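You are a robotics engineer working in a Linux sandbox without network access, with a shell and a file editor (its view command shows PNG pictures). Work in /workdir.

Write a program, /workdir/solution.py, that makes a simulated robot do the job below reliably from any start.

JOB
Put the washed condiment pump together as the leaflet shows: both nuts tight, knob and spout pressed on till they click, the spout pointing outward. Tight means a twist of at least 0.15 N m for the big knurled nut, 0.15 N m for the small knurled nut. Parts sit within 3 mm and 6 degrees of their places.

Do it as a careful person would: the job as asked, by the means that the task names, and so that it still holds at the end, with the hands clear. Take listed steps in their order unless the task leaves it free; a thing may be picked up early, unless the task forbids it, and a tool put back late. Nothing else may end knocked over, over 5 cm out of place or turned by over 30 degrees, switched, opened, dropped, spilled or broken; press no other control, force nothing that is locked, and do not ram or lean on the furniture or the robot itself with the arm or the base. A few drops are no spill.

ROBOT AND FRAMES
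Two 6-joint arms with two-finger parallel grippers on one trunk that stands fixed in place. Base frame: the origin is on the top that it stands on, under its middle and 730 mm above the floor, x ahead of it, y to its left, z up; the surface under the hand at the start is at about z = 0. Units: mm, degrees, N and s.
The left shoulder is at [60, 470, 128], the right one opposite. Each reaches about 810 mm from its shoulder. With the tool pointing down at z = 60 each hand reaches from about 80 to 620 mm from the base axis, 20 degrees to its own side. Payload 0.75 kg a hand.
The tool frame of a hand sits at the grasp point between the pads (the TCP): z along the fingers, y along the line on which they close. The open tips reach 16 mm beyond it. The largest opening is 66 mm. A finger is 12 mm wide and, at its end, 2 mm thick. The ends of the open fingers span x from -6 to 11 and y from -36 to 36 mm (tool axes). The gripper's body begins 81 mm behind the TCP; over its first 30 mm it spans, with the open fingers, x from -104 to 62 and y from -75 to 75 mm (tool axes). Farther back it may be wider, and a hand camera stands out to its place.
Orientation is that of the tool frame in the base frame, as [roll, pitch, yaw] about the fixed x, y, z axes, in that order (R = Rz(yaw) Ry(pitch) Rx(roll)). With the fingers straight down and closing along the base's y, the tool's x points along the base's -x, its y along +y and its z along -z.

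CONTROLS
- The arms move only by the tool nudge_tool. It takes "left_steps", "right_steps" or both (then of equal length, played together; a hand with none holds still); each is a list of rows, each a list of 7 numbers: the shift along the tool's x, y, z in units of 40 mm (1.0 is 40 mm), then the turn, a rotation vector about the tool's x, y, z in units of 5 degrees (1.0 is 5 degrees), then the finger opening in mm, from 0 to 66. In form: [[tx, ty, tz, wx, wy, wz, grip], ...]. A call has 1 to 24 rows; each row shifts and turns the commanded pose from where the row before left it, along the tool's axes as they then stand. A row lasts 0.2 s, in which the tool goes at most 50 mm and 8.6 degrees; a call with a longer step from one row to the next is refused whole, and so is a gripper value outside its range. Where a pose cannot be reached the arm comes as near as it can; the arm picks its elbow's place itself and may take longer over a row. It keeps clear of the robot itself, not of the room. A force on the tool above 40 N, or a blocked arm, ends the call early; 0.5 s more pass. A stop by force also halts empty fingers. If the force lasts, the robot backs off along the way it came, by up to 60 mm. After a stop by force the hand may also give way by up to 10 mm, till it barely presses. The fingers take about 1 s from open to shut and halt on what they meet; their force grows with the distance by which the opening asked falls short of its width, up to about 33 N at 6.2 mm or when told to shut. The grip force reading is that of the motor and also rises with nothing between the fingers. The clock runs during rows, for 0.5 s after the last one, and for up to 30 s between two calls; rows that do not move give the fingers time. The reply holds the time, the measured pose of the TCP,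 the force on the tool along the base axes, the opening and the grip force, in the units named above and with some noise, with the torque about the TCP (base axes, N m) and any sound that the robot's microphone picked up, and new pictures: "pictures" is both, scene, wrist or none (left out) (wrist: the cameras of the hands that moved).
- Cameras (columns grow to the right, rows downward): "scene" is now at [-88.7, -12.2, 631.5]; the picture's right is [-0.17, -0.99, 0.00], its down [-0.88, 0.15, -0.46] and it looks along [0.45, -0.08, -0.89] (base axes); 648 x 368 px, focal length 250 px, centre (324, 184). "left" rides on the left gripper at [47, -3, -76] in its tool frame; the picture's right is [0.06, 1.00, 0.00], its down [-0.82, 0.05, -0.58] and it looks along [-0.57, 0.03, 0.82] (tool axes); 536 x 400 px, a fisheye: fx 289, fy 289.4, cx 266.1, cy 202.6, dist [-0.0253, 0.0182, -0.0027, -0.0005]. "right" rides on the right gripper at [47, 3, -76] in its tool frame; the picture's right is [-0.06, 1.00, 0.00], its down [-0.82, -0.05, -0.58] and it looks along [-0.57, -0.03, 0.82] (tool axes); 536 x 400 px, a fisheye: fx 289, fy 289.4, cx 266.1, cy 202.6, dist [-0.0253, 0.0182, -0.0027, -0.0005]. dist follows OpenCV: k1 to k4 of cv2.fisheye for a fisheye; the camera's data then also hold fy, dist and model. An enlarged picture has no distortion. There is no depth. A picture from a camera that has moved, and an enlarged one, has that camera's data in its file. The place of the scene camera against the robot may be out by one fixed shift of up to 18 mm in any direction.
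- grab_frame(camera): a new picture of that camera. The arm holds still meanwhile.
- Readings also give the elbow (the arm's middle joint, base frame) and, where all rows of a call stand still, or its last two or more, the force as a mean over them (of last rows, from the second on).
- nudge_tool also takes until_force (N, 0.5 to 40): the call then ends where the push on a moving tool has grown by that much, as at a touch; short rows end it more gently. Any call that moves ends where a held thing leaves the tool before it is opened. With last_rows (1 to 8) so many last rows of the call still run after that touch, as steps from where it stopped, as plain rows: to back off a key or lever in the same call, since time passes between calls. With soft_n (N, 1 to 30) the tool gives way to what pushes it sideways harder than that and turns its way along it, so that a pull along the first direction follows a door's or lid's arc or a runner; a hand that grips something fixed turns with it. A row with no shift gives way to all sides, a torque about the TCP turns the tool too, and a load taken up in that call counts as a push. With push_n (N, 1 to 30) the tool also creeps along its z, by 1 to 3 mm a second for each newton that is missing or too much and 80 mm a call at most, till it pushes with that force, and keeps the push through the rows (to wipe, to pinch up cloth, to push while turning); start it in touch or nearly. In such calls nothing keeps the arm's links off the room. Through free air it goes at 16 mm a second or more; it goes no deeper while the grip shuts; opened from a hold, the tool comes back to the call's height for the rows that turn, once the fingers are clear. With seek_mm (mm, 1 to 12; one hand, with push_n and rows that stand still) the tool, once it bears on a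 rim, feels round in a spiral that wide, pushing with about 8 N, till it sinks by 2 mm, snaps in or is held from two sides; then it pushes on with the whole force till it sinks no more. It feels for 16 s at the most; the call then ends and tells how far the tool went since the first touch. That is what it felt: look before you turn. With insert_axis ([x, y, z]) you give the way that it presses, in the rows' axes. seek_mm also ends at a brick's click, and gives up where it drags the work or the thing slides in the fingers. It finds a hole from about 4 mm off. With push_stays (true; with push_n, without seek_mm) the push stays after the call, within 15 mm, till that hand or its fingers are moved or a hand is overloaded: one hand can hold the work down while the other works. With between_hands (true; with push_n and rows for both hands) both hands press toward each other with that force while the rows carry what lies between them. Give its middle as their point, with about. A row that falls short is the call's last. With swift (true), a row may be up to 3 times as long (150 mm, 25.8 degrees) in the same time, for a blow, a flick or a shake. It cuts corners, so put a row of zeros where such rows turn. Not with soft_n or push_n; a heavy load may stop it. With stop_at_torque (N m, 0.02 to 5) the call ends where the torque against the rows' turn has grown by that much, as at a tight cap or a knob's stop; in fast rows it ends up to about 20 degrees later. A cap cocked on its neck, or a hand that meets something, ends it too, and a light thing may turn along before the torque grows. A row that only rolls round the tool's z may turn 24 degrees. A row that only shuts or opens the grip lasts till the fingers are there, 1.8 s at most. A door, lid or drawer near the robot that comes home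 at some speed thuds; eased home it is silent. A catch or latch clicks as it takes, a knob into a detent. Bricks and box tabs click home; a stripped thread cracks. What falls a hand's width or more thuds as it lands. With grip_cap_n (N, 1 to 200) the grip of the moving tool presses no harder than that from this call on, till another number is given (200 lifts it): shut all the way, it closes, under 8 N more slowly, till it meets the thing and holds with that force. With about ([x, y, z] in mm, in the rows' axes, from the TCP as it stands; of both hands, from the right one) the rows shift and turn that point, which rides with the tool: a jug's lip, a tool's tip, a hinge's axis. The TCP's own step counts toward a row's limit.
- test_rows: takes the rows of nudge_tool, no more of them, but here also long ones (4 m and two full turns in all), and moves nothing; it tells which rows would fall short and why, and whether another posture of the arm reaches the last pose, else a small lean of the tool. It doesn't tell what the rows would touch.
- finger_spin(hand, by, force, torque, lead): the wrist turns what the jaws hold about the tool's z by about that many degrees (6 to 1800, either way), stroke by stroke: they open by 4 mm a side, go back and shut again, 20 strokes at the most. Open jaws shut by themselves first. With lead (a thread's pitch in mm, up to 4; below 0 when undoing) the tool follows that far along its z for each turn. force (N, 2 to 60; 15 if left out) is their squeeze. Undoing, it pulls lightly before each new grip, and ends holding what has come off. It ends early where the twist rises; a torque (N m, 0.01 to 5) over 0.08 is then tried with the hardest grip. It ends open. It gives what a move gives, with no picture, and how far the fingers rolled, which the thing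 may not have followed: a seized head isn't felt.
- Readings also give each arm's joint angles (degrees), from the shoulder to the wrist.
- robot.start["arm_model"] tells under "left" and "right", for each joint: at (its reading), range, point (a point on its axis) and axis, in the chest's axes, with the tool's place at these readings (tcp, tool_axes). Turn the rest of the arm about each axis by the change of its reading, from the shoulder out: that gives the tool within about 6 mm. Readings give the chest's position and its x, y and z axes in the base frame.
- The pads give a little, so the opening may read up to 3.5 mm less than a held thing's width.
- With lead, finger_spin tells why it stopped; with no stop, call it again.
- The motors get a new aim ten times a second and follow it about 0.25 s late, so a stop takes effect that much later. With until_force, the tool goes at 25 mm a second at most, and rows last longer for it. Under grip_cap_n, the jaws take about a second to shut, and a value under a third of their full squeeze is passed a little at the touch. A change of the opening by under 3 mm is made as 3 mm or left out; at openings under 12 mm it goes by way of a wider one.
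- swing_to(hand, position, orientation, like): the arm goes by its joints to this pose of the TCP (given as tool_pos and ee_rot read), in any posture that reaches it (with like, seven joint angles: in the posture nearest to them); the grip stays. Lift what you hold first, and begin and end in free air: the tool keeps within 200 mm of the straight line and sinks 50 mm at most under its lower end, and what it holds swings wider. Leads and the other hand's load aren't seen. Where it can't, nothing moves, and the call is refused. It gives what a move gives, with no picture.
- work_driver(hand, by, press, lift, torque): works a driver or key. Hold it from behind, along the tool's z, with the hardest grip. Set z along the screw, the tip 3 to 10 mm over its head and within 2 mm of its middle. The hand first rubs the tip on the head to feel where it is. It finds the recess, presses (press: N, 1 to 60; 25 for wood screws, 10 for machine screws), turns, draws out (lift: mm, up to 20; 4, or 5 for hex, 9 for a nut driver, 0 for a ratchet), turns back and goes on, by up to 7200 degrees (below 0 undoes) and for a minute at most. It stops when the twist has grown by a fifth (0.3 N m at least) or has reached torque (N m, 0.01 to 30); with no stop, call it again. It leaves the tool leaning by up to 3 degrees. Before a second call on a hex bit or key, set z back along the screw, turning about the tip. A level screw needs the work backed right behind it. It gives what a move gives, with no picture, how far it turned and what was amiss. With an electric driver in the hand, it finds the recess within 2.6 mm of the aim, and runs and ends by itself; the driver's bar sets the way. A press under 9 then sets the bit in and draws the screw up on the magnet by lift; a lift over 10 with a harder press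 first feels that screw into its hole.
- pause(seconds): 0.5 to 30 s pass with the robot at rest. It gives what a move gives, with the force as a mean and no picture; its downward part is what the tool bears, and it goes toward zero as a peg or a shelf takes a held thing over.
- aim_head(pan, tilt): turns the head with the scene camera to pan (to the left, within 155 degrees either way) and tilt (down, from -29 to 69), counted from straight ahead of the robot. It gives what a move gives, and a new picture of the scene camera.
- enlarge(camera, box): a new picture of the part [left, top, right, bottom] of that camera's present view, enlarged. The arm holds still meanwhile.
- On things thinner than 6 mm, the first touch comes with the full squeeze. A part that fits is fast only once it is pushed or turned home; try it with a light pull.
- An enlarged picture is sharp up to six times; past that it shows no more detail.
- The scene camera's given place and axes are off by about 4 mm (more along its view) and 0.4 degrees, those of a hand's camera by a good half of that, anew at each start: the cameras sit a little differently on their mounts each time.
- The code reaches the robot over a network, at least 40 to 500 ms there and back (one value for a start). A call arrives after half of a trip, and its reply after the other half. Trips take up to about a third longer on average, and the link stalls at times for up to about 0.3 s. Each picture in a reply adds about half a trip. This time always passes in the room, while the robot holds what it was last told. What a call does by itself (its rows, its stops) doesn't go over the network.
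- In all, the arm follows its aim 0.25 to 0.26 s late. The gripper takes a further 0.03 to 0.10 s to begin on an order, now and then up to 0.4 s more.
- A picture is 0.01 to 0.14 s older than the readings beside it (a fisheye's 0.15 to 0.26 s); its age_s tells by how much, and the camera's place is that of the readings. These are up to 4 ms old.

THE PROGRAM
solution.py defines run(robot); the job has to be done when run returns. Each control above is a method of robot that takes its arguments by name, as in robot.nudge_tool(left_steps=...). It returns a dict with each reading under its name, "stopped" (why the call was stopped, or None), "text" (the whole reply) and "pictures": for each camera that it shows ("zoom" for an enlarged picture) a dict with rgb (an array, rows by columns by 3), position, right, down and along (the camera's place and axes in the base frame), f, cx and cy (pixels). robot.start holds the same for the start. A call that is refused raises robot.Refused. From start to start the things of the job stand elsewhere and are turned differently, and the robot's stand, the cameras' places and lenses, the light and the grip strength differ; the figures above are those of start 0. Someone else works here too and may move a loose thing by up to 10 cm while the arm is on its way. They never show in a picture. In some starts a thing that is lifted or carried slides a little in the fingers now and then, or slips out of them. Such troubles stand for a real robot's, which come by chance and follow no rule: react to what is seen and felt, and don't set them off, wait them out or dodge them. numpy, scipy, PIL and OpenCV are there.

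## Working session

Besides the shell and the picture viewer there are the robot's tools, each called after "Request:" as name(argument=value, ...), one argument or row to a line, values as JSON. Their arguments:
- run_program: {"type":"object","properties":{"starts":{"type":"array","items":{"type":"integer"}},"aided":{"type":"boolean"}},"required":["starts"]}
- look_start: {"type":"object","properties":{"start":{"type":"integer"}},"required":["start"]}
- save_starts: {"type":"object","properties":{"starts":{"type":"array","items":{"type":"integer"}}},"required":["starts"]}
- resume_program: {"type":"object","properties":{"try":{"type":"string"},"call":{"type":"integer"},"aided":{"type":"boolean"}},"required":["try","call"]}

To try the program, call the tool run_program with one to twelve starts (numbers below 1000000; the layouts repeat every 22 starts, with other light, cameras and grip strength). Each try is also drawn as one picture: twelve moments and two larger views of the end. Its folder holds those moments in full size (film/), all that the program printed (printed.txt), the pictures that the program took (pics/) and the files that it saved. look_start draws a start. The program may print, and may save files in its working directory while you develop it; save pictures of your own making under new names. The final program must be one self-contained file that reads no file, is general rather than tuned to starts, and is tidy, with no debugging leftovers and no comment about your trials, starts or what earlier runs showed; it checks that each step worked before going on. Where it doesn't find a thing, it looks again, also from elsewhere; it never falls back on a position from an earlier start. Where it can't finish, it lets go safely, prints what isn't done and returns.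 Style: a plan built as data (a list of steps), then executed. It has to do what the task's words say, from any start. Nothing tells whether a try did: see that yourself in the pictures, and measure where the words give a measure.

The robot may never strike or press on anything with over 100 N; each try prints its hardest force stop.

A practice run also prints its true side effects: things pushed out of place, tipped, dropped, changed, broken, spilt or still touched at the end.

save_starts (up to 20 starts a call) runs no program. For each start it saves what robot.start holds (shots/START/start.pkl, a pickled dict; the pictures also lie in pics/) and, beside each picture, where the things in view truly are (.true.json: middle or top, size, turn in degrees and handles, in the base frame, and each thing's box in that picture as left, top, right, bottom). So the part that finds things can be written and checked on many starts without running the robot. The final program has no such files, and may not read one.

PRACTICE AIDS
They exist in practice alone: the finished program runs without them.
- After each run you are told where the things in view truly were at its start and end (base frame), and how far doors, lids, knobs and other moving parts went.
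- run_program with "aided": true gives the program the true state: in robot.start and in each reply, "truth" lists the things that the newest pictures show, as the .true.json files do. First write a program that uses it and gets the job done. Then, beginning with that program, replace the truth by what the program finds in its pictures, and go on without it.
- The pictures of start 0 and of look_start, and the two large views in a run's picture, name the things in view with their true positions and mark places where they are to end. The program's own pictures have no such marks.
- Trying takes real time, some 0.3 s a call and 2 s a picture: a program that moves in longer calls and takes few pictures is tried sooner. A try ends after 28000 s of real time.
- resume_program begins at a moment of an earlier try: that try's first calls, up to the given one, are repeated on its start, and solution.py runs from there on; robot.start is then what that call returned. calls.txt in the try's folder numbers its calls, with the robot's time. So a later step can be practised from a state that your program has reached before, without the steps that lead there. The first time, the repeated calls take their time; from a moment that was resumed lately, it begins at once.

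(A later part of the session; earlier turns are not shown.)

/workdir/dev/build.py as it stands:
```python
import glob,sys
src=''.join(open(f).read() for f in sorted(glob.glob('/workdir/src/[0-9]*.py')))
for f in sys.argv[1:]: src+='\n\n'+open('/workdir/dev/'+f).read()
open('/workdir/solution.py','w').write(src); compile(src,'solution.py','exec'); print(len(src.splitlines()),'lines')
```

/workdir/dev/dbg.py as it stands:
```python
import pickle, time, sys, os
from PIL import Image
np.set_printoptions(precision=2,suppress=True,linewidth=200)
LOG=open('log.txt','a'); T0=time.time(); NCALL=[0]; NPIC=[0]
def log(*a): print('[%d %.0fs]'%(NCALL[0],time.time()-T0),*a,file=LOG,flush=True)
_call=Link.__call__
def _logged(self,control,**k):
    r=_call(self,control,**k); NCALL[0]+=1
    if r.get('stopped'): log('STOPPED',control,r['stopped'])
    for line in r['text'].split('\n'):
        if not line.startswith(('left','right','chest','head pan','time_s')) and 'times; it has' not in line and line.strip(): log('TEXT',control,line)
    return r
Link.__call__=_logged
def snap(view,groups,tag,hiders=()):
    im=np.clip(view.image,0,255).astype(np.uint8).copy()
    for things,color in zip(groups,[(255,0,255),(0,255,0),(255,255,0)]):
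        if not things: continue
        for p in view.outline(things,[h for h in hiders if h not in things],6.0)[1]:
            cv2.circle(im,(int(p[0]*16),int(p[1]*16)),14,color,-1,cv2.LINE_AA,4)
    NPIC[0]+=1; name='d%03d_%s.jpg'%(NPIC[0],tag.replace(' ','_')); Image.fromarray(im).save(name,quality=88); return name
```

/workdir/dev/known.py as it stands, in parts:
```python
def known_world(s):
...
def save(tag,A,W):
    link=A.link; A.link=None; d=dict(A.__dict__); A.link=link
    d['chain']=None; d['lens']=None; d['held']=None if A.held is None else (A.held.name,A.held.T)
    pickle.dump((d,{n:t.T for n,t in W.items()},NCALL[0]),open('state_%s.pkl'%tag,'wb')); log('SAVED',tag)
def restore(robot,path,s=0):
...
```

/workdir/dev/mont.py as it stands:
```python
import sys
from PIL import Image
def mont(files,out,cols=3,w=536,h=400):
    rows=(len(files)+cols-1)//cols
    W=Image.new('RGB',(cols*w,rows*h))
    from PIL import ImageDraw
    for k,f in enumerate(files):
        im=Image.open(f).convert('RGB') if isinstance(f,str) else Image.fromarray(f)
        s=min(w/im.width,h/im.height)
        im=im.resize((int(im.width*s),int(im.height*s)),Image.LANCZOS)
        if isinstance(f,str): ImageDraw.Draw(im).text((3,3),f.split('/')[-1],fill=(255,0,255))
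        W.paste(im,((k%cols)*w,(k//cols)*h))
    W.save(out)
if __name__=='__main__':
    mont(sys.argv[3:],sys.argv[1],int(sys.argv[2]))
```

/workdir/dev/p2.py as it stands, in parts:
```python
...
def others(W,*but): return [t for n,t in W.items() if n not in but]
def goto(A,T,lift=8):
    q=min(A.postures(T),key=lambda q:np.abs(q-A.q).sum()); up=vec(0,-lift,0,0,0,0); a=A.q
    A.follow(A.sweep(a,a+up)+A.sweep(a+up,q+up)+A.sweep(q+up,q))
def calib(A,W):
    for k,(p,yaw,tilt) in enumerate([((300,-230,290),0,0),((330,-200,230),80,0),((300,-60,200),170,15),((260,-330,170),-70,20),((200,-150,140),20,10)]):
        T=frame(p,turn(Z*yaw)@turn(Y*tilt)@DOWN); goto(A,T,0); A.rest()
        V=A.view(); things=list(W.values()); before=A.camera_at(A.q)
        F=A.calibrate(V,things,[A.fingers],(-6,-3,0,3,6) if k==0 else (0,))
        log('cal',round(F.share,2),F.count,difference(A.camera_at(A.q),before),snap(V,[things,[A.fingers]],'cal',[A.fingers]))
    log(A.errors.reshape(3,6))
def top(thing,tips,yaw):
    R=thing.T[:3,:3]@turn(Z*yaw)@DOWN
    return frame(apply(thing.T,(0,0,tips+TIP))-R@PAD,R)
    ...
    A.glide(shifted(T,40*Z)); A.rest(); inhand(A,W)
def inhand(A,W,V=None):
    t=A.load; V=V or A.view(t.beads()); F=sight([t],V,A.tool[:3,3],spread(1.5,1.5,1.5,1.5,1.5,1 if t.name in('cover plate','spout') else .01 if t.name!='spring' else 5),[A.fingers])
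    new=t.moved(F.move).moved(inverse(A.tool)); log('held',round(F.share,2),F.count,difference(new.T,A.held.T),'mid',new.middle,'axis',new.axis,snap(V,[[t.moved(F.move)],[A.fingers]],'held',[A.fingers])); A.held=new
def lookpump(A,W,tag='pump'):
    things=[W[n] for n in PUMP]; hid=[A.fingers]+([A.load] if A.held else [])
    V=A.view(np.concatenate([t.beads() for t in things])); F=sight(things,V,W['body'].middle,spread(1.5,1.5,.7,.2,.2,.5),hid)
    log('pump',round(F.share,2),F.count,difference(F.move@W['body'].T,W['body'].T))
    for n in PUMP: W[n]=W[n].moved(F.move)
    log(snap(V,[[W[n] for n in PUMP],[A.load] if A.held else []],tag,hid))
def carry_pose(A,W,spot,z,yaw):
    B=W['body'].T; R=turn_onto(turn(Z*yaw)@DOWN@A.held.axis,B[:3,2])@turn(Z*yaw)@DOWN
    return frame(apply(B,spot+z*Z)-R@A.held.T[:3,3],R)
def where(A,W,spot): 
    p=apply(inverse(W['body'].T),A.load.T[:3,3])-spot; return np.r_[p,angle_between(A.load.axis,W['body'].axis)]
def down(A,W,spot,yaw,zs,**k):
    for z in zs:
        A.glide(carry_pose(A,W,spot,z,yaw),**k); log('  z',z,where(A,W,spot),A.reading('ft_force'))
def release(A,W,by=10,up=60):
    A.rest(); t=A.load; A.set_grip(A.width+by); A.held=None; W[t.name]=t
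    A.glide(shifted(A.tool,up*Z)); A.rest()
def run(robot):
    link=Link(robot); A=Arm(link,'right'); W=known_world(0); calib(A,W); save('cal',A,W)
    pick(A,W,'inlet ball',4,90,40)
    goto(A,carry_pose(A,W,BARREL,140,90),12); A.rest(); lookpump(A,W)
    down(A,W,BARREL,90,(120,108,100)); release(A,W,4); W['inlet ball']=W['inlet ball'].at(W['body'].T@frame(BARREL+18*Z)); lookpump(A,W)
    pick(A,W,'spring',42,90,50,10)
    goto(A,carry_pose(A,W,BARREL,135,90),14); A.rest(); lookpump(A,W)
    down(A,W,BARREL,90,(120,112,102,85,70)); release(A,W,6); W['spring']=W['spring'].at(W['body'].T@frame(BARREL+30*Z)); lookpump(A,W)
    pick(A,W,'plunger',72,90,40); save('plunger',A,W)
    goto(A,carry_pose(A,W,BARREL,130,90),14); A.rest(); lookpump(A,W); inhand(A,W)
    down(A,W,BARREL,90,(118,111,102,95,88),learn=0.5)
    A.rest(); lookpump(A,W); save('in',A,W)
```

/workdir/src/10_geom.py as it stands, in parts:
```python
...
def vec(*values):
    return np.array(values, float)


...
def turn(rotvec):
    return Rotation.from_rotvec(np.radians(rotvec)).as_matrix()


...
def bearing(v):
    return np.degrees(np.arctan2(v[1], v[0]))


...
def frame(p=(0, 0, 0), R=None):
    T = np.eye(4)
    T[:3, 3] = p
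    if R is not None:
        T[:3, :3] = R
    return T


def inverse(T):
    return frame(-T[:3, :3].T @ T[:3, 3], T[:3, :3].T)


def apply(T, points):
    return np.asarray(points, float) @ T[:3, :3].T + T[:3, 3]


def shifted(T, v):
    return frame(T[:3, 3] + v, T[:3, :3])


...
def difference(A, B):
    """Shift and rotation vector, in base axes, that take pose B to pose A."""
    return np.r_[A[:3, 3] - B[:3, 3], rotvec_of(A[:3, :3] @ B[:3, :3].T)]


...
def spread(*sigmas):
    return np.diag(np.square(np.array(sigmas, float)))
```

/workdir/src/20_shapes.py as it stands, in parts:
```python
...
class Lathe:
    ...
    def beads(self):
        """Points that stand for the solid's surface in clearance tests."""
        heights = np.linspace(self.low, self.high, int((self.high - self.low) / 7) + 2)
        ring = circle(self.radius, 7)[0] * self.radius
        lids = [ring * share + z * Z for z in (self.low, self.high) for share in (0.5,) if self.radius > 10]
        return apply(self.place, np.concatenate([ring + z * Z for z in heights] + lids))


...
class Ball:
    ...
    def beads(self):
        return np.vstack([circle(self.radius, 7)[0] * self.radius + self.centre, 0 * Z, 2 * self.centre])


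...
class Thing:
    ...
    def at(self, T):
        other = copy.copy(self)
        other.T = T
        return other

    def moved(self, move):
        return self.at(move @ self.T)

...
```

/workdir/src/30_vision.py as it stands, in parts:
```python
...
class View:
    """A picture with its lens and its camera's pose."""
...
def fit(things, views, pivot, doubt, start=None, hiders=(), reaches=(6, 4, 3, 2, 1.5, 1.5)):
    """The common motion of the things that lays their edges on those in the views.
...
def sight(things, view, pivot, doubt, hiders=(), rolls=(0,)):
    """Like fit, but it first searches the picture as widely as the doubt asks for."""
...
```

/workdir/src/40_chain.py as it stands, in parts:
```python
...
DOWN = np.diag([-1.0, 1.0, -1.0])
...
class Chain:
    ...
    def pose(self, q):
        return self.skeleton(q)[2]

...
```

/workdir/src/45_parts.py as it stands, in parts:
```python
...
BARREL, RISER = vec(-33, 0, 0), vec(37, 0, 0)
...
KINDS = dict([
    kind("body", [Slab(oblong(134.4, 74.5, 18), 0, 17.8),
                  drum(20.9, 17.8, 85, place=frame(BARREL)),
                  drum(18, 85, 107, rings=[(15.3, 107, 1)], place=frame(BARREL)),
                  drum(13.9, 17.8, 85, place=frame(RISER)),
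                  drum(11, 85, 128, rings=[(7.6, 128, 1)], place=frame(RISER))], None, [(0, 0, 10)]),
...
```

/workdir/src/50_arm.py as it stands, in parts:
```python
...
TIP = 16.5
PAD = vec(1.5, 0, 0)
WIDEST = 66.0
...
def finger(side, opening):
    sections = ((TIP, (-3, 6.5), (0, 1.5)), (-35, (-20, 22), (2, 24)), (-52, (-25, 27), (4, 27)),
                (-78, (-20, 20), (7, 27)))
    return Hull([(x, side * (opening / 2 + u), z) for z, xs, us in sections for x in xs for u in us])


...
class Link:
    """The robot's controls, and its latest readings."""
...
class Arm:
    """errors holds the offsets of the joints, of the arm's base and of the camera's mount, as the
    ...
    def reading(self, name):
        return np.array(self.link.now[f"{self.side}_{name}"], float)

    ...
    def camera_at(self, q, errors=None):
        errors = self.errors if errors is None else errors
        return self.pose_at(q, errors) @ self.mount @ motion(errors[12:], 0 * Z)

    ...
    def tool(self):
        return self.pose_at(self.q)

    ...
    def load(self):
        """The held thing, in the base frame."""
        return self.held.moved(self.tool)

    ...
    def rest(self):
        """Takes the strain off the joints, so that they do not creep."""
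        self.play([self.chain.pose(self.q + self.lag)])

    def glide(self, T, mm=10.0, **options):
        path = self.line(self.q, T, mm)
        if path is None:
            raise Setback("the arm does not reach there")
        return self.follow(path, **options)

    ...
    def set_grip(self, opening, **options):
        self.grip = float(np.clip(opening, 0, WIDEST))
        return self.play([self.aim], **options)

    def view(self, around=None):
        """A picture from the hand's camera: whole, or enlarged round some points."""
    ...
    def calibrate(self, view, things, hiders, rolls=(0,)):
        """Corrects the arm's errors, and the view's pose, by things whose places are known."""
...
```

```bash
cd /workdir/runs/016_start0; tail -n +15 log.txt | grep -v 'grab_frame taken'; python ../../dev/mont.py ../../pics/a.png 4 $(ls d0*.jpg | tail -n +5)
```

```text
[3 5s] cal 0.79 919 [-3.33  2.35  7.91  2.93  1.6  -2.18] d001_cal.jpg
[6 10s] cal 0.75 972 [-0.92 -3.12 -0.11  0.12  0.05 -0.  ] d002_cal.jpg
[9 14s] cal 0.74 1004 [-1.49  0.28 -1.25  0.18  0.07  0.1 ] d003_cal.jpg
[13 23s] cal 0.89 614 [-1.99 -1.07 -0.97  0.01 -0.11 -0.11] d004_cal.jpg
[16 28s] cal 0.73 834 [-0.03  1.01 -0.24 -0.03 -0.07  0.01] d005_cal.jpg
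[16 28s] [[-1.16 -0.17 -0.14  3.27 -0.7   1.64]
 [-4.14 -1.77  1.77  0.08  0.03 -0.05]
 [ 1.41  0.6  -2.08 -0.08 -0.07 -0.05]]
[16 28s] SAVED cal
[19 33s] cal 0.61 467 [ 0.89  0.6   0.39  0.    0.13 -0.04]
[20 34s] see inlet ball 1.0 107 [-1.71 -2.08  0.73  0.   -0.   -0.  ] d006_inlet_ball.jpg
[29 41s] at [ 0.74 -1.75 -2.54 -0.02  0.15 -0.04]
[30 42s] width 17.3 32.7 [ 0.65 -1.53 -2.41  0.06  0.2  -0.05]
[33 45s] held 0.82 77 [-3.06 -0.51 -0.56  0.07 -0.44 -0.  ] mid [-3.01  0.12  8.03] axis [ 0.01  0.   -1.  ] d007_held.jpg
[36 51s] pump 0.78 565 [-0.4   0.1   0.69 -0.2   0.01 -0.05]
[36 51s] d008_pump.jpg
[37 53s]   z 120 [ -1.98  -1.81 118.19   0.16] [-0.2  0.5  3.5]
[38 54s]   z 108 [ -0.04  -0.13 107.21   0.1 ] [1.1 1.3 2. ]
[39 55s]   z 100 [  0.1   -0.15 107.01   0.44] [-1.7 -1.5 18. ]
[44 60s] pump 0.74 654 [-0.62 -0.57  0.11 -0.04  0.07 -0.03]
[44 60s] d009_pump.jpg
```

View /workdir/pics/a.png

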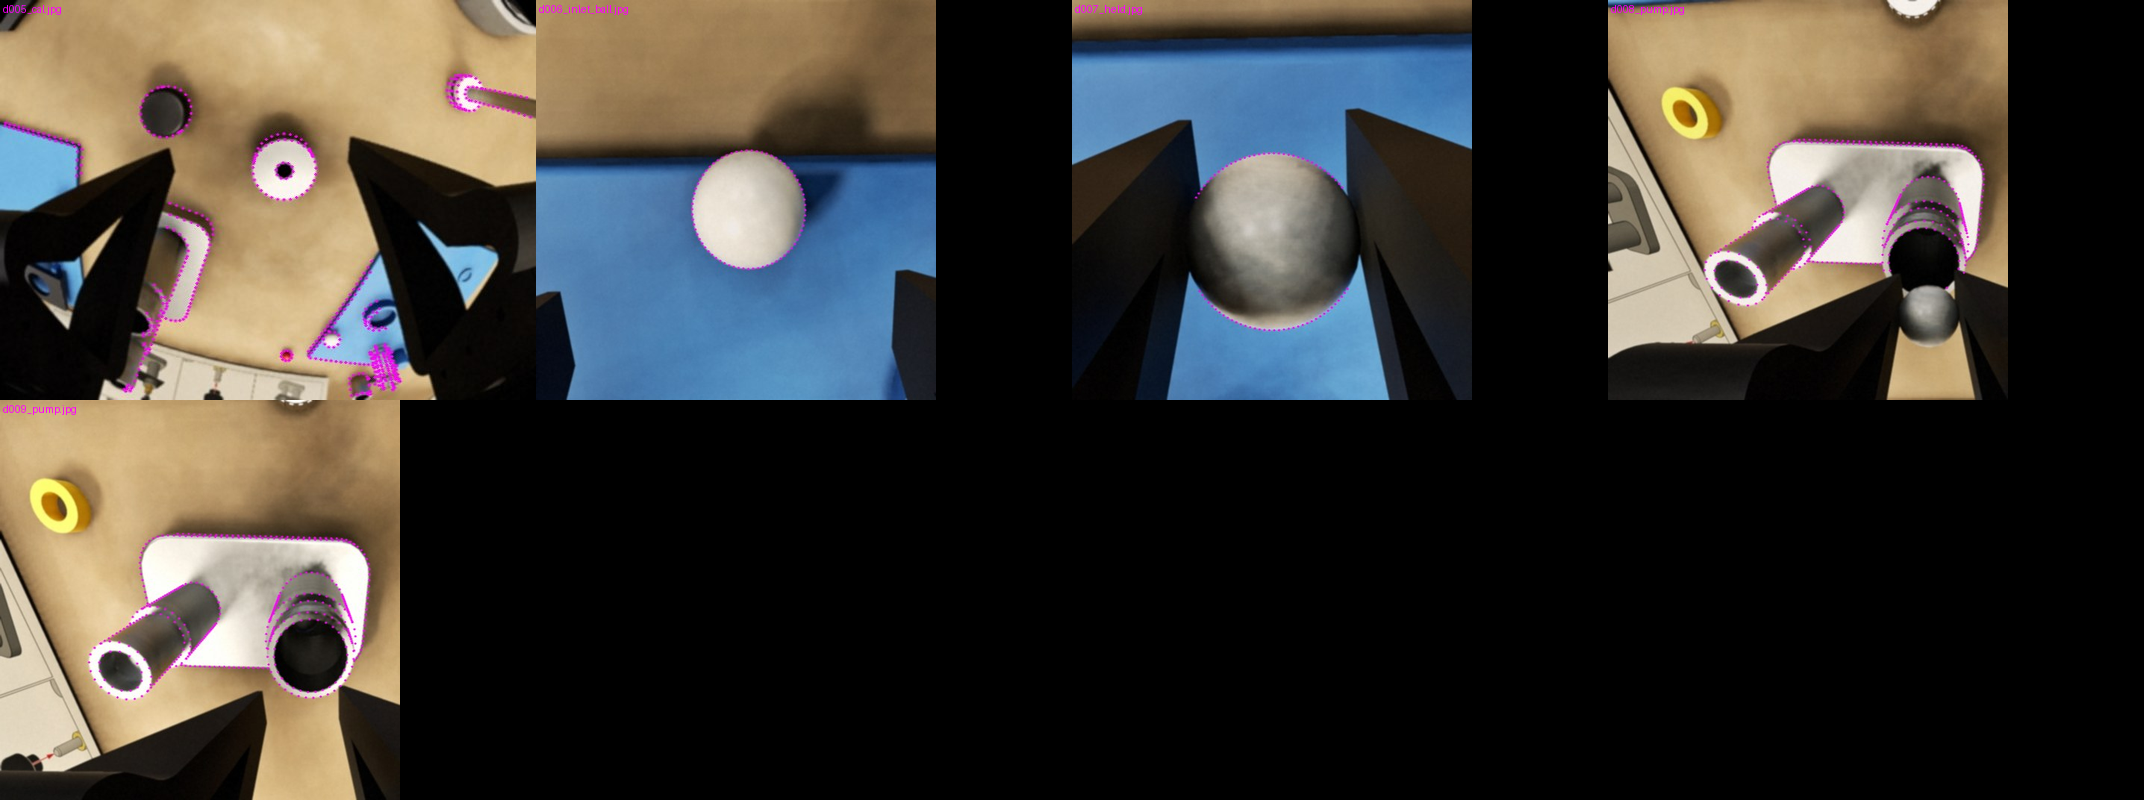

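```bash
cd /workdir/dev; cat > t18.py <<'E'
from lib import *
log=lambda *a:None
exec(open('known.py').read())
W=known_world(0)
L=pickle.load(open('/workdir/runs/005_start0/rec.pkl','rb'))
class Fake: start=L[0][2]
link=Link(Fake); A=Arm(link,'right'); k=0; data=[]
for n,kk,r in L[1:]:
    if 'right_tool_pos' in r: link.now=r
    pic=r.get('pictures',{}).get('right')
    if pic is None: continue
    before=A.camera_at(A.q); V=View(pic,before)
    F=A.calibrate(V,list(W.values()),[A.fingers],(-6,-3,0,3,6) if k==0 else (0,)); k+=1
    G=fit(list(W.values()),[V],V.eye,spread(9,9,9,3,3,3),hiders=[A.fingers],reaches=(3,2,1.5,1.5))
    print(n,A.q.round(0),round(F.share,2),F.count,difference(A.camera_at(A.q),before),difference(inverse(G.move)@V.T,V.T),round(G.share,2))
    data.append((A.q,inverse(G.move)@V.T,G.information))
print(A.errors.reshape(3,6),np.sqrt(np.diag(A.doubt)).reshape(3,6))
for q,T,I in data: print(difference(T,A.camera_at(q)),np.sqrt(np.diag(np.linalg.inv(I))))
E
python t18.py
```

```text
grab_frame [ 49. -13. 100.  -0.  93.  49.] 0.82 925 [-5.    3.09  7.81  2.86  1.66 -2.57] [-0.04  0.04 -0.24  0.04 -0.04 -0.04] 0.82
grab_frame [48.  1. 94.  0. 85. 48.] 0.85 897 [ 0.56 -0.73 -0.55  0.03  0.05 -0.09] [ 0.31 -0.17 -0.03  0.02  0.07 -0.05] 0.85
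grab_frame [48.  1. 95.  0. 85.  3.] 0.75 977 [-0.86 -0.84 -0.13 -0.02 -0.05 -0.02] [-0.52 -0.02 -0.25  0.01 -0.07 -0.07] 0.74
grab_frame [ 49.   1.  95.  -0.  85. -42.] 0.75 928 [ 0.12 -0.9   0.    0.14  0.17 -0.02] [ 0.21 -0.25  0.32  0.04  0.13 -0.07] 0.75
grab_frame [48.  0. 95.  0. 84. 94.] 0.79 896 [ 0.02  0.1  -0.02  0.03  0.02  0.  ] [-0.05  0.08 -0.15  0.02 -0.    0.  ] 0.8
grab_frame [ 48.   0.  95.   0.  85. 138.] 0.88 635 [-0.2  -0.22  0.01  0.04 -0.    0.  ] [-0.27 -0.17 -0.01  0.03 -0.    0.03] 0.87
grab_frame [48.  1. 95. -0. 85. 48.] 0.86 916 [0.02 0.02 0.   0.   0.01 0.  ] [0.15 0.04 0.02 0.02 0.06 0.01] 0.86
grab_frame [ 38.  15.  80.  19. 108.  40.] 0.8 779 [ 1.03 -0.29 -0.46  0.12 -0.   -0.08] [ 0.24  0.1  -0.22  0.04 -0.01 -0.02] 0.8
grab_frame [ 63.  -9. 111. -29.  66.  72.] 0.74 1169 [-0.49  0.07 -0.05 -0.02 -0.02  0.03] [-0.71  0.27 -0.58 -0.02 -0.12 -0.02] 0.74
grab_frame [ 35. -11. 113.  28.  63.  25.] 0.78 732 [-0.08 -0.18 -0.17 -0.02  0.03 -0.06] [ 0.45 -0.33 -0.08  0.04  0.13 -0.05] 0.78
grab_frame [ 57.  17.  78. -17. 110.  55.] 0.85 751 [-0.02  0.17 -0.02  0.01  0.01  0.  ] [-0.36 -0.07  0.03  0.08 -0.01  0.08] 0.85
grab_frame [66. 21. 67.  0. 92. 66.] 0.77 552 [-0.05 -0.11  0.07  0.01 -0.01  0.01] [-0.54 -1.19 -0.16  0.14 -0.1   0.11] 0.76
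grab_frame [68. 32. 59. -0. 89. 68.] 0.73 748 [-0.06 -0.07 -0.03  0.   -0.    0.  ] [-0.07 -0.64 -0.    0.1  -0.01  0.01] 0.74
grab_frame [ 32. -24. 129.  -0.  75.  32.] 0.92 643 [-0.11  0.11 -0.16 -0.01  0.    0.  ] [ 0.05  0.85 -0.11 -0.17  0.05  0.02] 0.92
grab_frame [ 19.   3. 102.   0.  76.  19.] 0.88 626 [-0.   -0.15 -0.15 -0.   -0.    0.  ] [-0.4  -0.32 -0.54  0.04 -0.16 -0.03] 0.88
grab_frame [48.  1. 95.  0. 85. 49.] 0.85 902 [ 0.03  0.01 -0.    0.    0.   -0.  ] [ 0.56  0.18 -0.02  0.01  0.1  -0.07] 0.86
[[-1.06 -0.04 -0.18  3.16 -0.75  1.71]
 [-3.95 -1.71  0.42  0.16  0.07 -0.04]
 [ 1.11  0.69 -4.07 -0.15 -0.02 -0.01]] [[0.31 0.21 0.21 0.08 0.17 0.31]
 [0.79 0.59 1.3  0.13 0.14 0.29]
 [0.47 0.54 0.62 0.07 0.18 0.25]]
[-0.37 -0.06 -0.23 -0.02 -0.08  0.08] [0.8  0.44 0.45 0.06 0.14 0.05]
[ 0.4   0.02  0.16 -0.01  0.09 -0.01] [0.48 0.24 0.21 0.04 0.11 0.04]
[-0.37  0.66 -0.08 -0.14 -0.1  -0.05] [0.38 0.29 0.28 0.06 0.08 0.04]
[ 0.26  0.07  0.66 -0.05  0.17 -0.08] [0.41 0.24 0.31 0.06 0.1  0.05]
[ 0.11  0.29  0.03  0.   -0.01 -0.  ] [0.4  0.29 0.3  0.05 0.09 0.04]
[-0.37 -0.23  0.18  0.05 -0.04  0.02] [0.47 0.24 0.28 0.06 0.1  0.05]
[ 0.32  0.18  0.22 -0.    0.09  0.01] [0.47 0.24 0.22 0.04 0.1  0.04]
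[-0.05  0.15  0.03  0.03 -0.01  0.01] [0.44 0.27 0.21 0.05 0.09 0.03]
[-0.37  0.39 -0.36 -0.05 -0.1  -0.06] [0.34 0.26 0.33 0.04 0.09 0.05]
[ 0.64 -0.15  0.17  0.03  0.15 -0.07] [0.54 0.28 0.3  0.06 0.12 0.04]
[-0.28  0.04  0.07  0.06  0.    0.07] [0.36 0.28 0.31 0.06 0.08 0.05]
[-0.52 -1.16 -0.15  0.13 -0.09  0.11] [0.62 0.62 0.38 0.1  0.13 0.04]
[-0.1  -0.7  -0.04  0.09  0.    0.01] [0.41 0.54 0.34 0.11 0.1  0.05]
[ 0.04  0.9  -0.11 -0.17  0.06  0.02] [0.32 0.42 0.32 0.08 0.08 0.04]
[-0.43 -0.33 -0.53  0.04 -0.17 -0.02] [0.33 0.45 0.14 0.09 0.09 0.05]
[ 0.56  0.18 -0.02  0.01  0.1  -0.07] [0.48 0.24 0.22 0.04 0.11 0.04]
```

```bash
cd /workdir; python - <<'E'
s=open('src/50_arm.py').read()
s=s.replace("((TIP, (-3, 6.5), (0, 1.5)),","((TIP, (-4, 8.5), (0, 2.5)),")
s=s.replace("PAD = vec(1.5, 0, 0)","PAD = vec(2, 0, 0)")
open('src/50_arm.py','w').write(s)
s=open('dev/p2.py').read()
s=s[:s.index('def top(')]+'''
def top(thing,g):
    h,deep,yaw,tilt=g; R=thing.T[:3,:3]@turn(Z*yaw)@turn(Y*-tilt)@DOWN
    return frame(apply(thing.T,(0,0,h))-R@(PAD+(TIP-deep)*Z),R)
def see(A,W,name,s=2):
    t=W[name]; V=A.view(t.beads()); F=sight([t],V,t.middle,spread(s,s,s/2,.3,.3,1 if name in('cover plate','spout') else .01 if name!='spring' else 10),[A.fingers]+others(W,name))
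    W[name]=t.moved(F.move); log('see',name,round(F.share,2),F.count,difference(W[name].T,t.T),snap(V,[[W[name]],[A.fingers]],name,[A.fingers]))
def pick(A,W,name,h,deep,yaw,tilt,opening,force=200):
    R=W[name].T[:3,:3]; g=h,deep,yaw-(bearing(R[:,0]) if name!='cover plate' else 0),tilt
    T=top(W[name],g); A.grip=opening; back=-T[:3,2]
    goto(A,shifted(T,60*back)); A.rest()
    V=A.view(); before=A.camera_at(A.q); F=A.calibrate(V,list(W.values()),[A.fingers]); log('cal',round(F.share,2),F.count,difference(A.camera_at(A.q),before))
    see(A,W,name); T=top(W[name],g)
    for k in (25,10,4,0):
        A.glide(shifted(T,k*back)); log('  k',k,difference(A.tool,shifted(T,k*back))[:3],A.reading('ft_force'))
    A.rest(); see(A,W,name,1); T=top(W[name],g); log('at',difference(A.tool,T))
    A.set_grip(0,grip_cap_n=force); log('width',A.width,A.reading('gripper_force'),difference(A.tool,T))
    A.held=W.pop(name).moved(inverse(A.tool))
    A.glide(shifted(A.tool,30*Z)); A.rest(); inhand(A,W)
'''+s[s.index('def inhand'):s.index('def run(')]
open('dev/p2.py','w').write(s)
open('dev/p3.py','w').write('''
def run(robot):
    link=Link(robot); A=Arm(link,'right'); W=known_world(0); calib(A,W); save('cal',A,W)
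    pick(A,W,'inlet ball',9.5,5,55,0,40)
    goto(A,carry_pose(A,W,BARREL,140,90),12); A.rest(); lookpump(A,W)
    down(A,W,BARREL,90,(120,112,109)); release(A,W,4); W['inlet ball']=W['inlet ball'].at(W['body'].T@frame(BARREL+18*Z))
    pick(A,W,'spring',49,7,56,25,50,10)
    goto(A,carry_pose(A,W,BARREL,135,45),14); A.rest(); lookpump(A,W)
    down(A,W,BARREL,45,(120,112,102,85,73)); release(A,W,6); W['spring']=W['spring'].at(W['body'].T@frame(BARREL+30*Z)); lookpump(A,W)
    pick(A,W,'plunger',85,10,83,0,40); save('plunger',A,W)
    goto(A,carry_pose(A,W,BARREL,130,90),14); A.rest(); lookpump(A,W); inhand(A,W)
    down(A,W,BARREL,90,(118,111,102,95,88),learn=0.5)
    A.rest(); lookpump(A,W); save('in',A,W)
''')
E
python dev/build.py dbg.py known.py p2.py p3.py
cat > dev/show.sh <<'E'
#!/bin/bash
# show.sh run [first picture] [cols]
cd /workdir/runs/$1*; grep -v 'grab_frame taken' log.txt | tail -n +${4:-1}; python /workdir/dev/mont.py /workdir/pics/a.png ${3:-5} $(ls d*.jpg | tail -n +${2:-1})
E
chmod +x dev/show.sh; sed -i 's/mont(sys.argv\[3:\],sys.argv\[1\],int(sys.argv\[2\]))/mont(sys.argv[3:],sys.argv[1],int(sys.argv[2]),340,340)/' dev/mont.py
```

```text
1027 lines
```

Request:
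run_program(
  starts=[0],
  aided=true,
)

```text
start 0: the program ran to its end; ended at 124 s after 92 calls; force stops 0; side effects: sp plunger is still touched; picture: runs/017_start0/film.png
truly, at the start (base frame, mm): pump body middle [364.0, -208.0, 64.0], turned -5.0 degrees; inlet ball middle [406.0, -9.0, 18.0], turned 36.0 degrees; outlet ball middle [464.0, -43.0, 7.0], turned -135.0 degrees; spring middle [428.0, 75.0, 37.0], turned -17.0 degrees; plunger middle [116.0, 1.0, 49.0], turned -24.0 degrees; cover plate middle [451.0, -407.0, 24.0], turned -91.0 degrees; portion collar middle [267.0, -455.0, 16.0], turned 30.0 degrees; portion collar middle [467.0, -265.0, 8.0], turned 19.0 degrees; big knurled nut middle [231.0, -126.0, 11.0], turned -151.0 degrees; small knurled nut middle [331.0, -313.0, 15.0], turned -177.0 degrees; plunger knob middle [213.0, -224.0, 13.0], turned 66.0 degrees; pump spout middle [511.0, 121.0, 17.0], turned 95.0 degrees; divider middle [334.0, 380.0, 36.0], turned -90.0 degrees; dispenser lid middle [439.0, 540.0, 18.0], turned -90.0 degrees; divider middle [334.0, 347.0, 36.0], turned -90.0 degrees; label dispenser middle [304.0, 540.0, 35.0], turned -90.0 degrees
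truly, at the end (base frame, mm): pump body middle [363.0, -208.0, 64.0], turned -5.0 degrees; inlet ball middle [330.0, -206.0, 28.0], turned 71.0 degrees; outlet ball middle [464.0, -43.0, 7.0], turned -135.0 degrees; spring middle [323.0, -218.0, 126.0], turned -15.0 degrees; plunger middle [321.0, -184.0, 157.0], turned -2.0 degrees; cover plate middle [451.0, -407.0, 24.0], turned -91.0 degrees; portion collar middle [267.0, -455.0, 16.0], turned 30.0 degrees; portion collar middle [467.0, -265.0, 8.0], turned 19.0 degrees; big knurled nut middle [231.0, -126.0, 11.0], turned -151.0 degrees; small knurled nut middle [331.0, -313.0, 15.0], turned -177.0 degrees; plunger knob middle [213.0, -224.0, 13.0], turned 66.0 degrees; pump spout middle [511.0, 121.0, 17.0], turned 95.0 degrees; divider middle [334.0, 380.0, 36.0], turned -90.0 degrees; dispenser lid middle [439.0, 540.0, 18.0], turned -90.0 degrees; divider middle [334.0, 347.0, 36.0], turned -90.0 degrees; label dispenser middle [304.0, 540.0, 35.0], turned -90.0 degrees
```

```bash
/workdir/dev/show.sh 017 6 5 20
```

```text
[16 31s] [[-1.14 -0.17 -0.16  3.32 -0.62  1.67]
 [-3.6  -1.75  1.65  0.09 -0.05 -0.05]
 [ 1.28  0.36 -1.76 -0.1  -0.05 -0.03]]
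[16 31s] SAVED cal
[19 35s] cal 0.69 667 [ 0.27  0.24 -0.22 -0.    0.11 -0.05]
[20 36s] see inlet ball 1.0 101 [-0.94 -1.61 -1.7  -0.   -0.   -0.  ] d006_inlet_ball.jpg
[21 38s]   k 25 [-2.86 -2.74 -9.32] [11.9 15.   0. ]
[22 39s]   k 10 [-1.99 -0.71 -1.1 ] [ 8.8 12.2  0. ]
[23 40s]   k 4 [2.01 1.14 4.79] [ -8.1 -10.8  -0.7]
[24 40s]   k 0 [0.36 0.26 1.5 ] [0.4 0.8 2.1]
[26 42s] see inlet ball 0.93 120 [ 1.57  2.29  2.9   0.   -0.   -0.  ] d007_inlet_ball.jpg
[26 42s] at [-1.   -1.62  2.09  0.1   0.15  0.2 ]
[27 43s] width 17.3 32.7 [ 0.47 -1.8   2.92 -0.01 -0.26  0.23]
[30 47s] held 0.92 75 [-0.15 -1.4   0.61  0.33 -0.04  0.  ] mid [ 0.68  0.13 15.02] axis [-0.  0. -1.] d008_held.jpg
[33 54s] pump 0.76 561 [-0.28  0.47  0.65 -0.15 -0.01 -0.1 ]
[33 54s] d009_pump.jpg
[34 56s]   z 120 [ -0.33  -2.17 117.78   0.04] [0.6 0.8 2.6]
[35 57s]   z 112 [  0.11  -0.71 110.72   0.11] [0.9 0.5 1.9]
[36 58s]   z 109 [  0.08  -0.9  108.71   0.05] [-0.2 -0.1  3. ]
[43 68s] cal 0.56 563 [-0.67 -0.96 -0.45  0.04  0.01 -0.  ]
[44 69s] see spring 0.33 216 [ 1.03  0.76  1.2   0.   -0.13 -4.03] d010_spring.jpg
[45 70s]   k 25 [ 2.59  2.32 -2.01] [-0.1  0.   2.2]
[46 71s]   k 10 [ 0.91 -0.16 -0.4 ] [-4.7 -5.2  0.6]
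[47 72s]   k 4 [-0.28 -0.25 -2.76] [ -6.7 -11.4   0.3]
[48 72s]   k 0 [-0.14 -0.22 -0.02] [ -7.2 -11.6   0.5]
[50 74s] see spring 0.39 216 [-0.49 -0.9  -1.33  0.13 -0.07 10.96] d011_spring.jpg
[50 74s] at [  0.06   1.17   1.21  -0.22  -0.04 -11.44]
[51 76s] width 27.5 8.3 [ -0.36   1.25   0.83  -0.19   0.1  -11.42]
[54 80s] held 0.45 215 [-0.09  0.62  0.16  0.63 -0.09  0.52] mid [11.37  0.21 28.22] axis [-0.42  0.01 -0.91] d012_held.jpg
[57 89s] pump 0.84 632 [ 0.15 -0.38  0.13  0.05  0.02  0.06]
[57 89s] d013_pump.jpg
[58 91s]   z 120 [ -0.4    0.11 119.8    0.13] [0.1 1.  3.3]
[59 92s]   z 112 [  1.1   -0.48 112.73   0.19] [0.1 1.2 3.4]
[60 93s]   z 102 [  2.39   1.03 105.64   0.65] [-0.2  0.2  7.9]
[61 96s]   z 85 [ 1.39  0.74 88.52  0.57] [-0.9 -2.2  8.9]
[62 98s]   z 73 [-0.08  0.3  75.34  0.24] [ 1.  -1.9  8.7]
[67 104s] pump 0.64 664 [-0.9   1.33 -0.28  0.15  0.13  0.4 ]
[67 104s] d014_pump.jpg
[70 109s] cal 0.82 333 [-0.03 -0.25  0.2   0.02 -0.    0.02]
[71 110s] see plunger 0.85 479 [-0.3  -0.21  1.33  0.19 -0.03  0.  ] d015_plunger.jpg
[72 111s]   k 25 [ 1.1  -0.75 -3.19] [-0.1  0.8  3.5]
[73 112s]   k 10 [ 0.25 -1.18 -0.28] [0.7 0.2 3.1]
[74 112s]   k 4 [-0.66 -0.25 -0.77] [-0.2 -0.2  1.7]
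[75 113s]   k 0 [ 0.95 -0.11 -0.57] [-0.4 -2.2  1.3]
[77 115s] see plunger 0.82 492 [ 0.03 -0.06 -0.17  0.13 -0.03  0.  ] d016_plunger.jpg
[77 115s] at [ 0.93 -0.54 -1.03 -0.37 -0.25 -0.18]
[78 116s] width 10.5 32.9 [ 0.83 -0.73 -0.75 -0.46 -0.27 -0.16]
[81 119s] held 0.72 421 [-0.02 -1.02 -0.25  0.26 -0.03  0.  ] mid [ 1.14  0.14 41.77] axis [ 0.01 -0.   -1.  ] d017_held.jpg
[81 119s] SAVED plunger
[84 126s] pump 0.64 630 [ 0.31 -1.62  0.07 -0.2  -0.09 -0.37]
[84 126s] d018_pump.jpg
[85 128s] held 0.79 421 [-0.08 -0.08  0.35  0.    0.08 -0.  ] mid [ 0.99  0.07 42.12] axis [ 0.01 -0.   -1.  ] d019_held.jpg
[86 129s]   z 118 [  5.21   6.7  133.48   2.66] [ 3.1  2.1 20.3]
[87 130s]   z 111 [  3.04   4.23 121.28   2.18] [ 4.2  3.5 21.2]
[88 132s]   z 102 [  4.57   2.47 107.3    1.08] [ 4.5  3.6 20.8]
[89 133s]   z 95 [  2.44   2.85 100.15   0.83] [ 8.4  7.4 27.9]
[90 135s]   z 88 [-10.03  -5.76  73.29   2.9 ] [0.9 3.8 4.3]
[92 137s] pump 0.69 454 [-0.18 -1.18  0.24 -0.08  0.07  0.02]
[92 137s] d020_pump.jpg
[92 137s] SAVED in
```

View /workdir/pics/a.png

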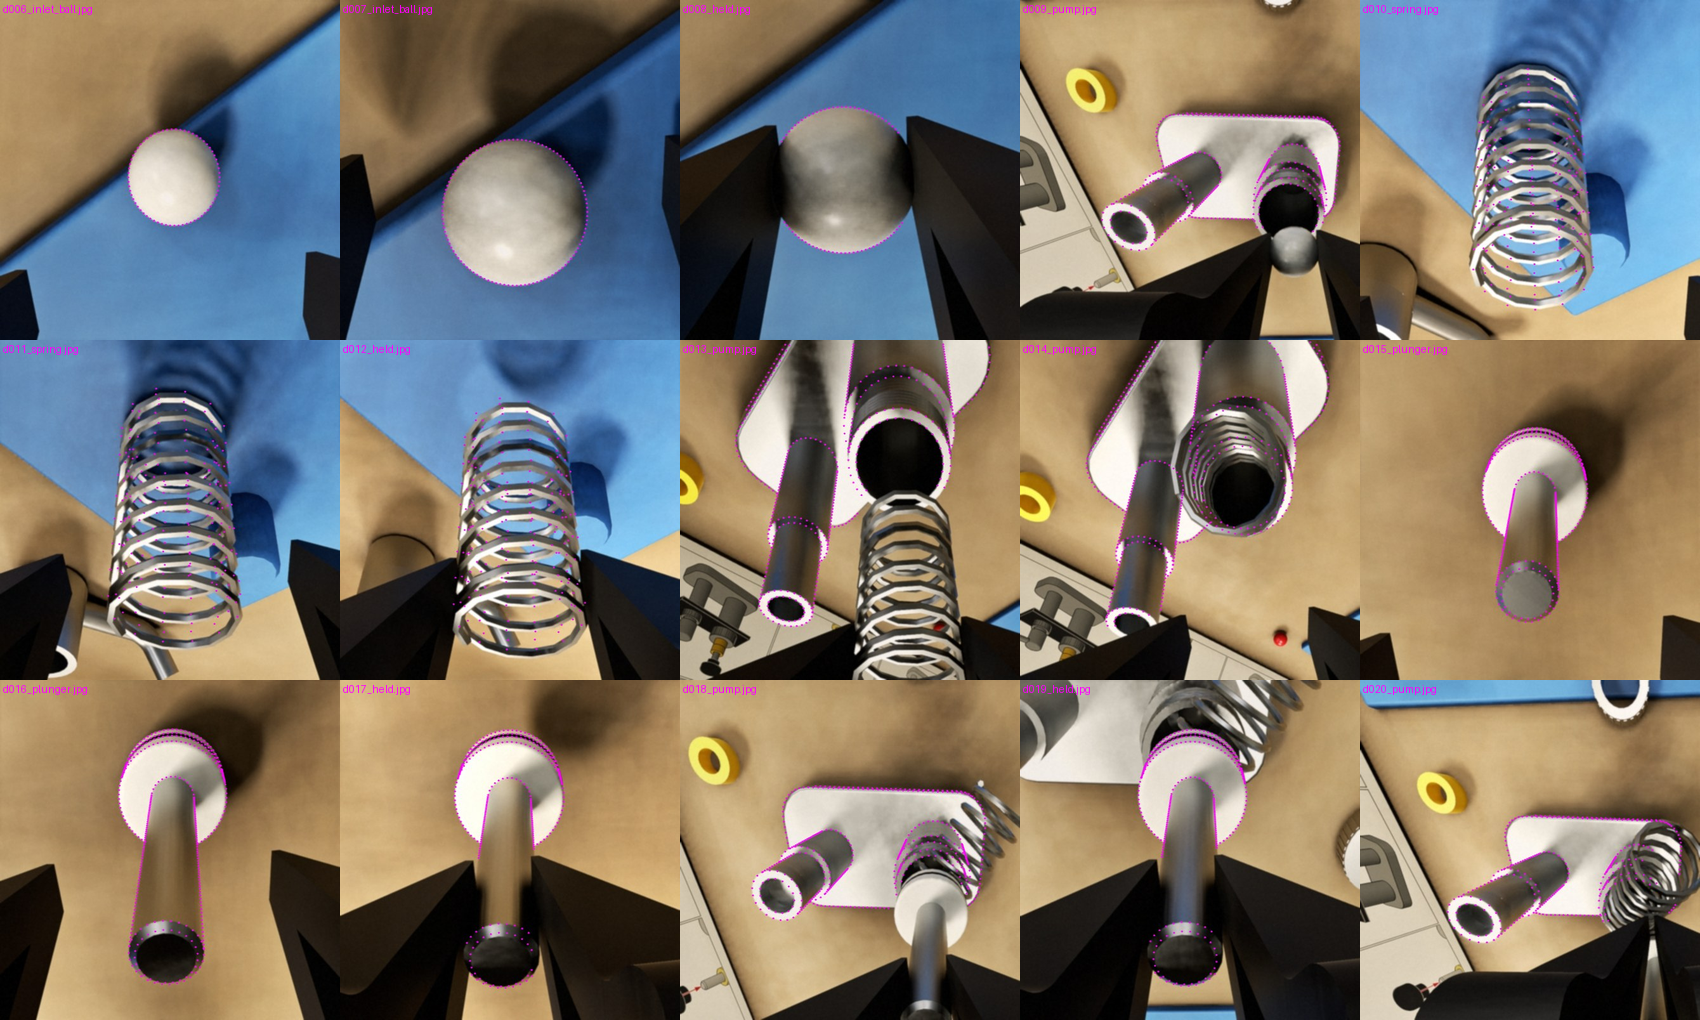

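```bash
cd /workdir; python - <<'E'
s=open('dev/dbg.py').read()
s=s.replace("Image.fromarray(im).save(name,quality=88); return name","""Image.fromarray(im).save(name,quality=88)
    d=dict(view.__dict__,fields={}); d['image']=np.clip(view.image*256,0,65535).astype(np.uint16)
    pickle.dump((d,[[(t.name,t.T) for t in g] for g in groups],[(t.name,t.T,getattr(t,'opening',None)) for t in hiders]),open(name[:4]+'.pkl','wb')); return name""")
open('dev/dbg.py','w').write(s)
s=open('dev/lib.py').read()
s+='''
def load_view(run,k):
    d,groups,hid=pickle.load(open(glob.glob(f'/workdir/runs/{run:03d}_*/d{k:03d}.pkl')[0],'rb'))
    V=View.__new__(View); V.__dict__=d; V.image=d['image'].astype(np.float32)/256
    mk=lambda n,T,o=None: (jaws(o) if n=='fingers' else KINDS[n].thing).at(T)
    return V,[[mk(*t) for t in g if t[0] in KINDS] for g in groups],[mk(*t) for t in hid if t[0] in KINDS or t[0]=='fingers']
'''
open('dev/lib.py','w').write(s)
s=open('dev/dbg.py').read()
s+='''
_jaws=jaws
def jaws(o):
    t=_jaws(o); t.opening=o; return t
'''
open('dev/dbg.py','w').write(s)
open('dev/p3.py','w').write('''
def seek(A,W,spot,**k):
    r=A.link('nudge_tool',right_steps=[[0,0,0,0,0,0,A.grip]]*2,insert_axis=(A.tool[:3,:3].T@-Z).tolist(),**k); log('seek',where(A,W,spot),A.reading('ft_force'),r['time_s'])
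    A.aim=A.chain.pose(A.q+A.lag)
def run(robot):
    A,W=restore(robot,'017_start0/state_cal.pkl')
    pick(A,W,'inlet ball',9.5,5,55,15,40)
    goto(A,carry_pose(A,W,BARREL,140,90),12); A.rest(); lookpump(A,W)
    down(A,W,BARREL,90,(120,112,109)); release(A,W,4); W['inlet ball']=W['inlet ball'].at(W['body'].T@frame(BARREL+18*Z))
    pick(A,W,'spring',49,7,56,25,50,20)
    goto(A,carry_pose(A,W,BARREL,125,45),14); A.rest(); lookpump(A,W); inhand(A,W); save('spring',A,W)
    down(A,W,BARREL+(2.5,0,0),45,(115,110))
    seek(A,W,BARREL,push_n=5,seek_mm=4); inhand(A,W); log(where(A,W,BARREL))
''')
E
python dev/build.py dbg.py known.py p2.py p3.py
```

```text
1033 lines
```

Request:
resume_program(
  try="017_start0",
  call=16,
  aided=true,
)

```text
start 0: the program ran to its end; ended at 103 s after 46 calls; force stops 0; side effects: sp body is still touched; sp spring is still touched; picture: runs/018_start0/film.png
truly, at the start (base frame, mm): pump body middle [364.0, -208.0, 64.0], turned -5.0 degrees; inlet ball middle [406.0, -9.0, 18.0], turned 36.0 degrees; outlet ball middle [464.0, -43.0, 7.0], turned -135.0 degrees; spring middle [428.0, 75.0, 37.0], turned -17.0 degrees; plunger middle [116.0, 1.0, 49.0], turned -24.0 degrees; cover plate middle [451.0, -407.0, 24.0], turned -91.0 degrees; portion collar middle [267.0, -455.0, 16.0], turned 30.0 degrees; portion collar middle [467.0, -265.0, 8.0], turned 19.0 degrees; big knurled nut middle [231.0, -126.0, 11.0], turned -151.0 degrees; small knurled nut middle [331.0, -313.0, 15.0], turned -177.0 degrees; plunger knob middle [213.0, -224.0, 13.0], turned 66.0 degrees; pump spout middle [511.0, 121.0, 17.0], turned 95.0 degrees; divider middle [334.0, 380.0, 36.0], turned -90.0 degrees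; dispenser lid middle [439.0, 540.0, 18.0], turned -90.0 degrees; divider middle [334.0, 347.0, 36.0], turned -90.0 degrees; label dispenser middle [304.0, 540.0, 35.0], turned -90.0 degrees
truly, at the end (base frame, mm): pump body middle [364.0, -208.0, 64.0], turned -5.0 degrees; inlet ball middle [332.0, -207.0, 28.0], turned 72.0 degrees; outlet ball middle [464.0, -43.0, 7.0], turned -135.0 degrees; spring middle [330.0, -204.0, 100.0], turned -29.0 degrees; plunger middle [116.0, 1.0, 49.0], turned -24.0 degrees; cover plate middle [451.0, -407.0, 24.0], turned -91.0 degrees; portion collar middle [267.0, -455.0, 16.0], turned 30.0 degrees; portion collar middle [467.0, -265.0, 8.0], turned 19.0 degrees; big knurled nut middle [231.0, -126.0, 11.0], turned -151.0 degrees; small knurled nut middle [331.0, -313.0, 15.0], turned -177.0 degrees; plunger knob middle [213.0, -224.0, 13.0], turned 66.0 degrees; pump spout middle [511.0, 121.0, 17.0], turned 95.0 degrees; divider middle [334.0, 380.0, 36.0], turned -90.0 degrees; dispenser lid middle [439.0, 540.0, 18.0], turned -90.0 degrees; divider middle [334.0, 347.0, 36.0], turned -90.0 degrees; label dispenser middle [304.0, 540.0, 35.0], turned -90.0 degrees
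```

```bash
/workdir/dev/show.sh 018 1 5 1; head -22 /workdir/runs/018*/calls.txt | cut -c1-100
```

```text
[19 24s] cal 0.67 658 [-0.46 -0.64 -0.39  0.01  0.08  0.01]
[20 25s] see inlet ball 0.94 103 [ 0.17  0.15  0.55  0.   -0.   -0.  ] d001_inlet_ball.jpg
[21 26s]   k 25 [-1.37 -0.04 -0.74] [-4.7 -6.9  1.5]
[22 27s]   k 10 [-0.05 -0.28 -1.22] [-5.4 -6.4  0.9]
[23 28s]   k 4 [ 0.96 -1.51 -0.81] [-6.1 -7.5  1.2]
[24 28s]   k 0 [-0.89  1.08  0.4 ] [-5.2 -8.5  0.8]
[26 30s] see inlet ball 0.84 120 [ 0.05  0.07 -0.09  0.   -0.   -0.  ] d002_inlet_ball.jpg
[26 30s] at [-0.93  1.53  0.31  0.04  0.02  0.34]
[27 31s] width 17.3 33.3 [-1.31  1.66  0.43  0.11  0.15  0.28]
[30 34s] held 0.89 76 [-0.08  2.28 -0.11 -0.43 -0.01  0.11] mid [ 2.63  0.14 11.64] axis [-0.26 -0.   -0.97] d003_held.jpg
[33 40s] pump 0.85 603 [-0.34 -1.12  0.55 -0.38  0.16 -0.01]
[33 40s] d004_pump.jpg
[34 41s]   z 120 [ -0.29  -0.01 119.84   0.12] [0.4 1.  2.6]
[35 42s]   z 112 [ -0.67  -1.09 112.13   0.21] [ 0.1 -0.2  2.9]
[36 43s]   z 109 [  0.43  -1.82 108.94   0.28] [-0.2 -1.   2.7]
[43 53s] cal 0.58 553 [ 0.02 -0.13 -0.02  0.06  0.01 -0.01]
[44 54s] see spring 0.53 216 [ 0.33 -0.78  0.5   0.03 -0.28 -0.94] d005_spring.jpg
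[45 55s]   k 25 [ 2.58  2.67 -1.19] [-4.9 -8.1  0.3]
[46 56s]   k 10 [ 1.2   0.22 -0.2 ] [-3.  -4.8  1.4]
[47 57s]   k 4 [ 0.73 -0.53 -3.88] [ -6.6 -13.   -1.1]
[48 58s]   k 0 [-1.   -0.13 -1.14] [ -7.7 -11.3  -0.3]
[50 59s] see spring 0.38 210 [-0.17 -0.18 -1.37 -0.07  0.21 11.82] d006_spring.jpg
[50 59s] at [ -1.74   0.11  -0.49  -0.16  -0.02 -11.84]
[51 61s] width 26.9 17.9 [ -2.25   0.24  -0.66  -0.15   0.19 -11.86]
[54 65s] held 0.44 206 [-0.98  1.44 -0.22  0.06 -0.09 -1.19] mid [ 8.18  0.15 27.28] axis [-0.42  0.01 -0.91] d007_held.jpg
[57 73s] pump 0.77 611 [ 0.14  1.11 -0.08  0.26 -0.05 -0.01]
[57 73s] d008_pump.jpg
[58 74s] held 0.46 206 [ 0.09 -0.03 -0.23  0.26  0.02  0.38] mid [ 8.25  0.17 27.05] axis [-0.42  0.01 -0.91] d009_held.jpg
[58 74s] SAVED spring
[59 76s]   z 115 [ -1.04  -0.46 114.41   0.26] [0.4 0.1 2.8]
[60 77s]   z 110 [  0.72  -0.82 110.1    0.34] [1.2 0.3 2. ]
[61 96s] STOPPED nudge_tool stopped in row 2 (right hand): it sank and bears again, or is held from two sides; the commanded pose is now the measured one
[61 96s] TEXT nudge_tool the right tool went since the first touch: [-6.9, -1.0, -37.1]
[61 96s] TEXT nudge_tool stopped in row 2 (right hand): it sank and bears again, or is held from two sides; the commanded pose is now the measured one
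[61 96s] seek [-0.5  -0.61 69.24  1.37] [-0.4 -0.6  2.2] 102.5
[62 98s] held 0.23 206 [ 0.14  0.01 -0.56 -0.04  0.59  0.31] mid [ 8.12  0.09 26.61] axis [-0.43  0.01 -0.9 ] d010_held.jpg
[62 98s] [-0.75 -0.89 69.68  0.82]
1 4.3 s nudge_tool
2 5.1 s nudge_tool
3 5.2 s grab_frame
4 9.9 s nudge_tool
5 10.7 s nudge_tool
6 10.8 s grab_frame
7 15.5 s nudge_tool
8 16.3 s nudge_tool
9 16.4 s grab_frame
10 22.1 s nudge_tool
11 26.9 s nudge_tool
12 27.6 s nudge_tool
13 27.8 s grab_frame
14 32.5 s nudge_tool
15 33.3 s nudge_tool
16 33.3 s grab_frame
17 37.0 s nudge_tool
18 37.8 s nudge_tool
19 37.8 s grab_frame
20 38.2 s enlarge
21 40.1 s nudge_tool
22 41.3 s nudge_tool
```

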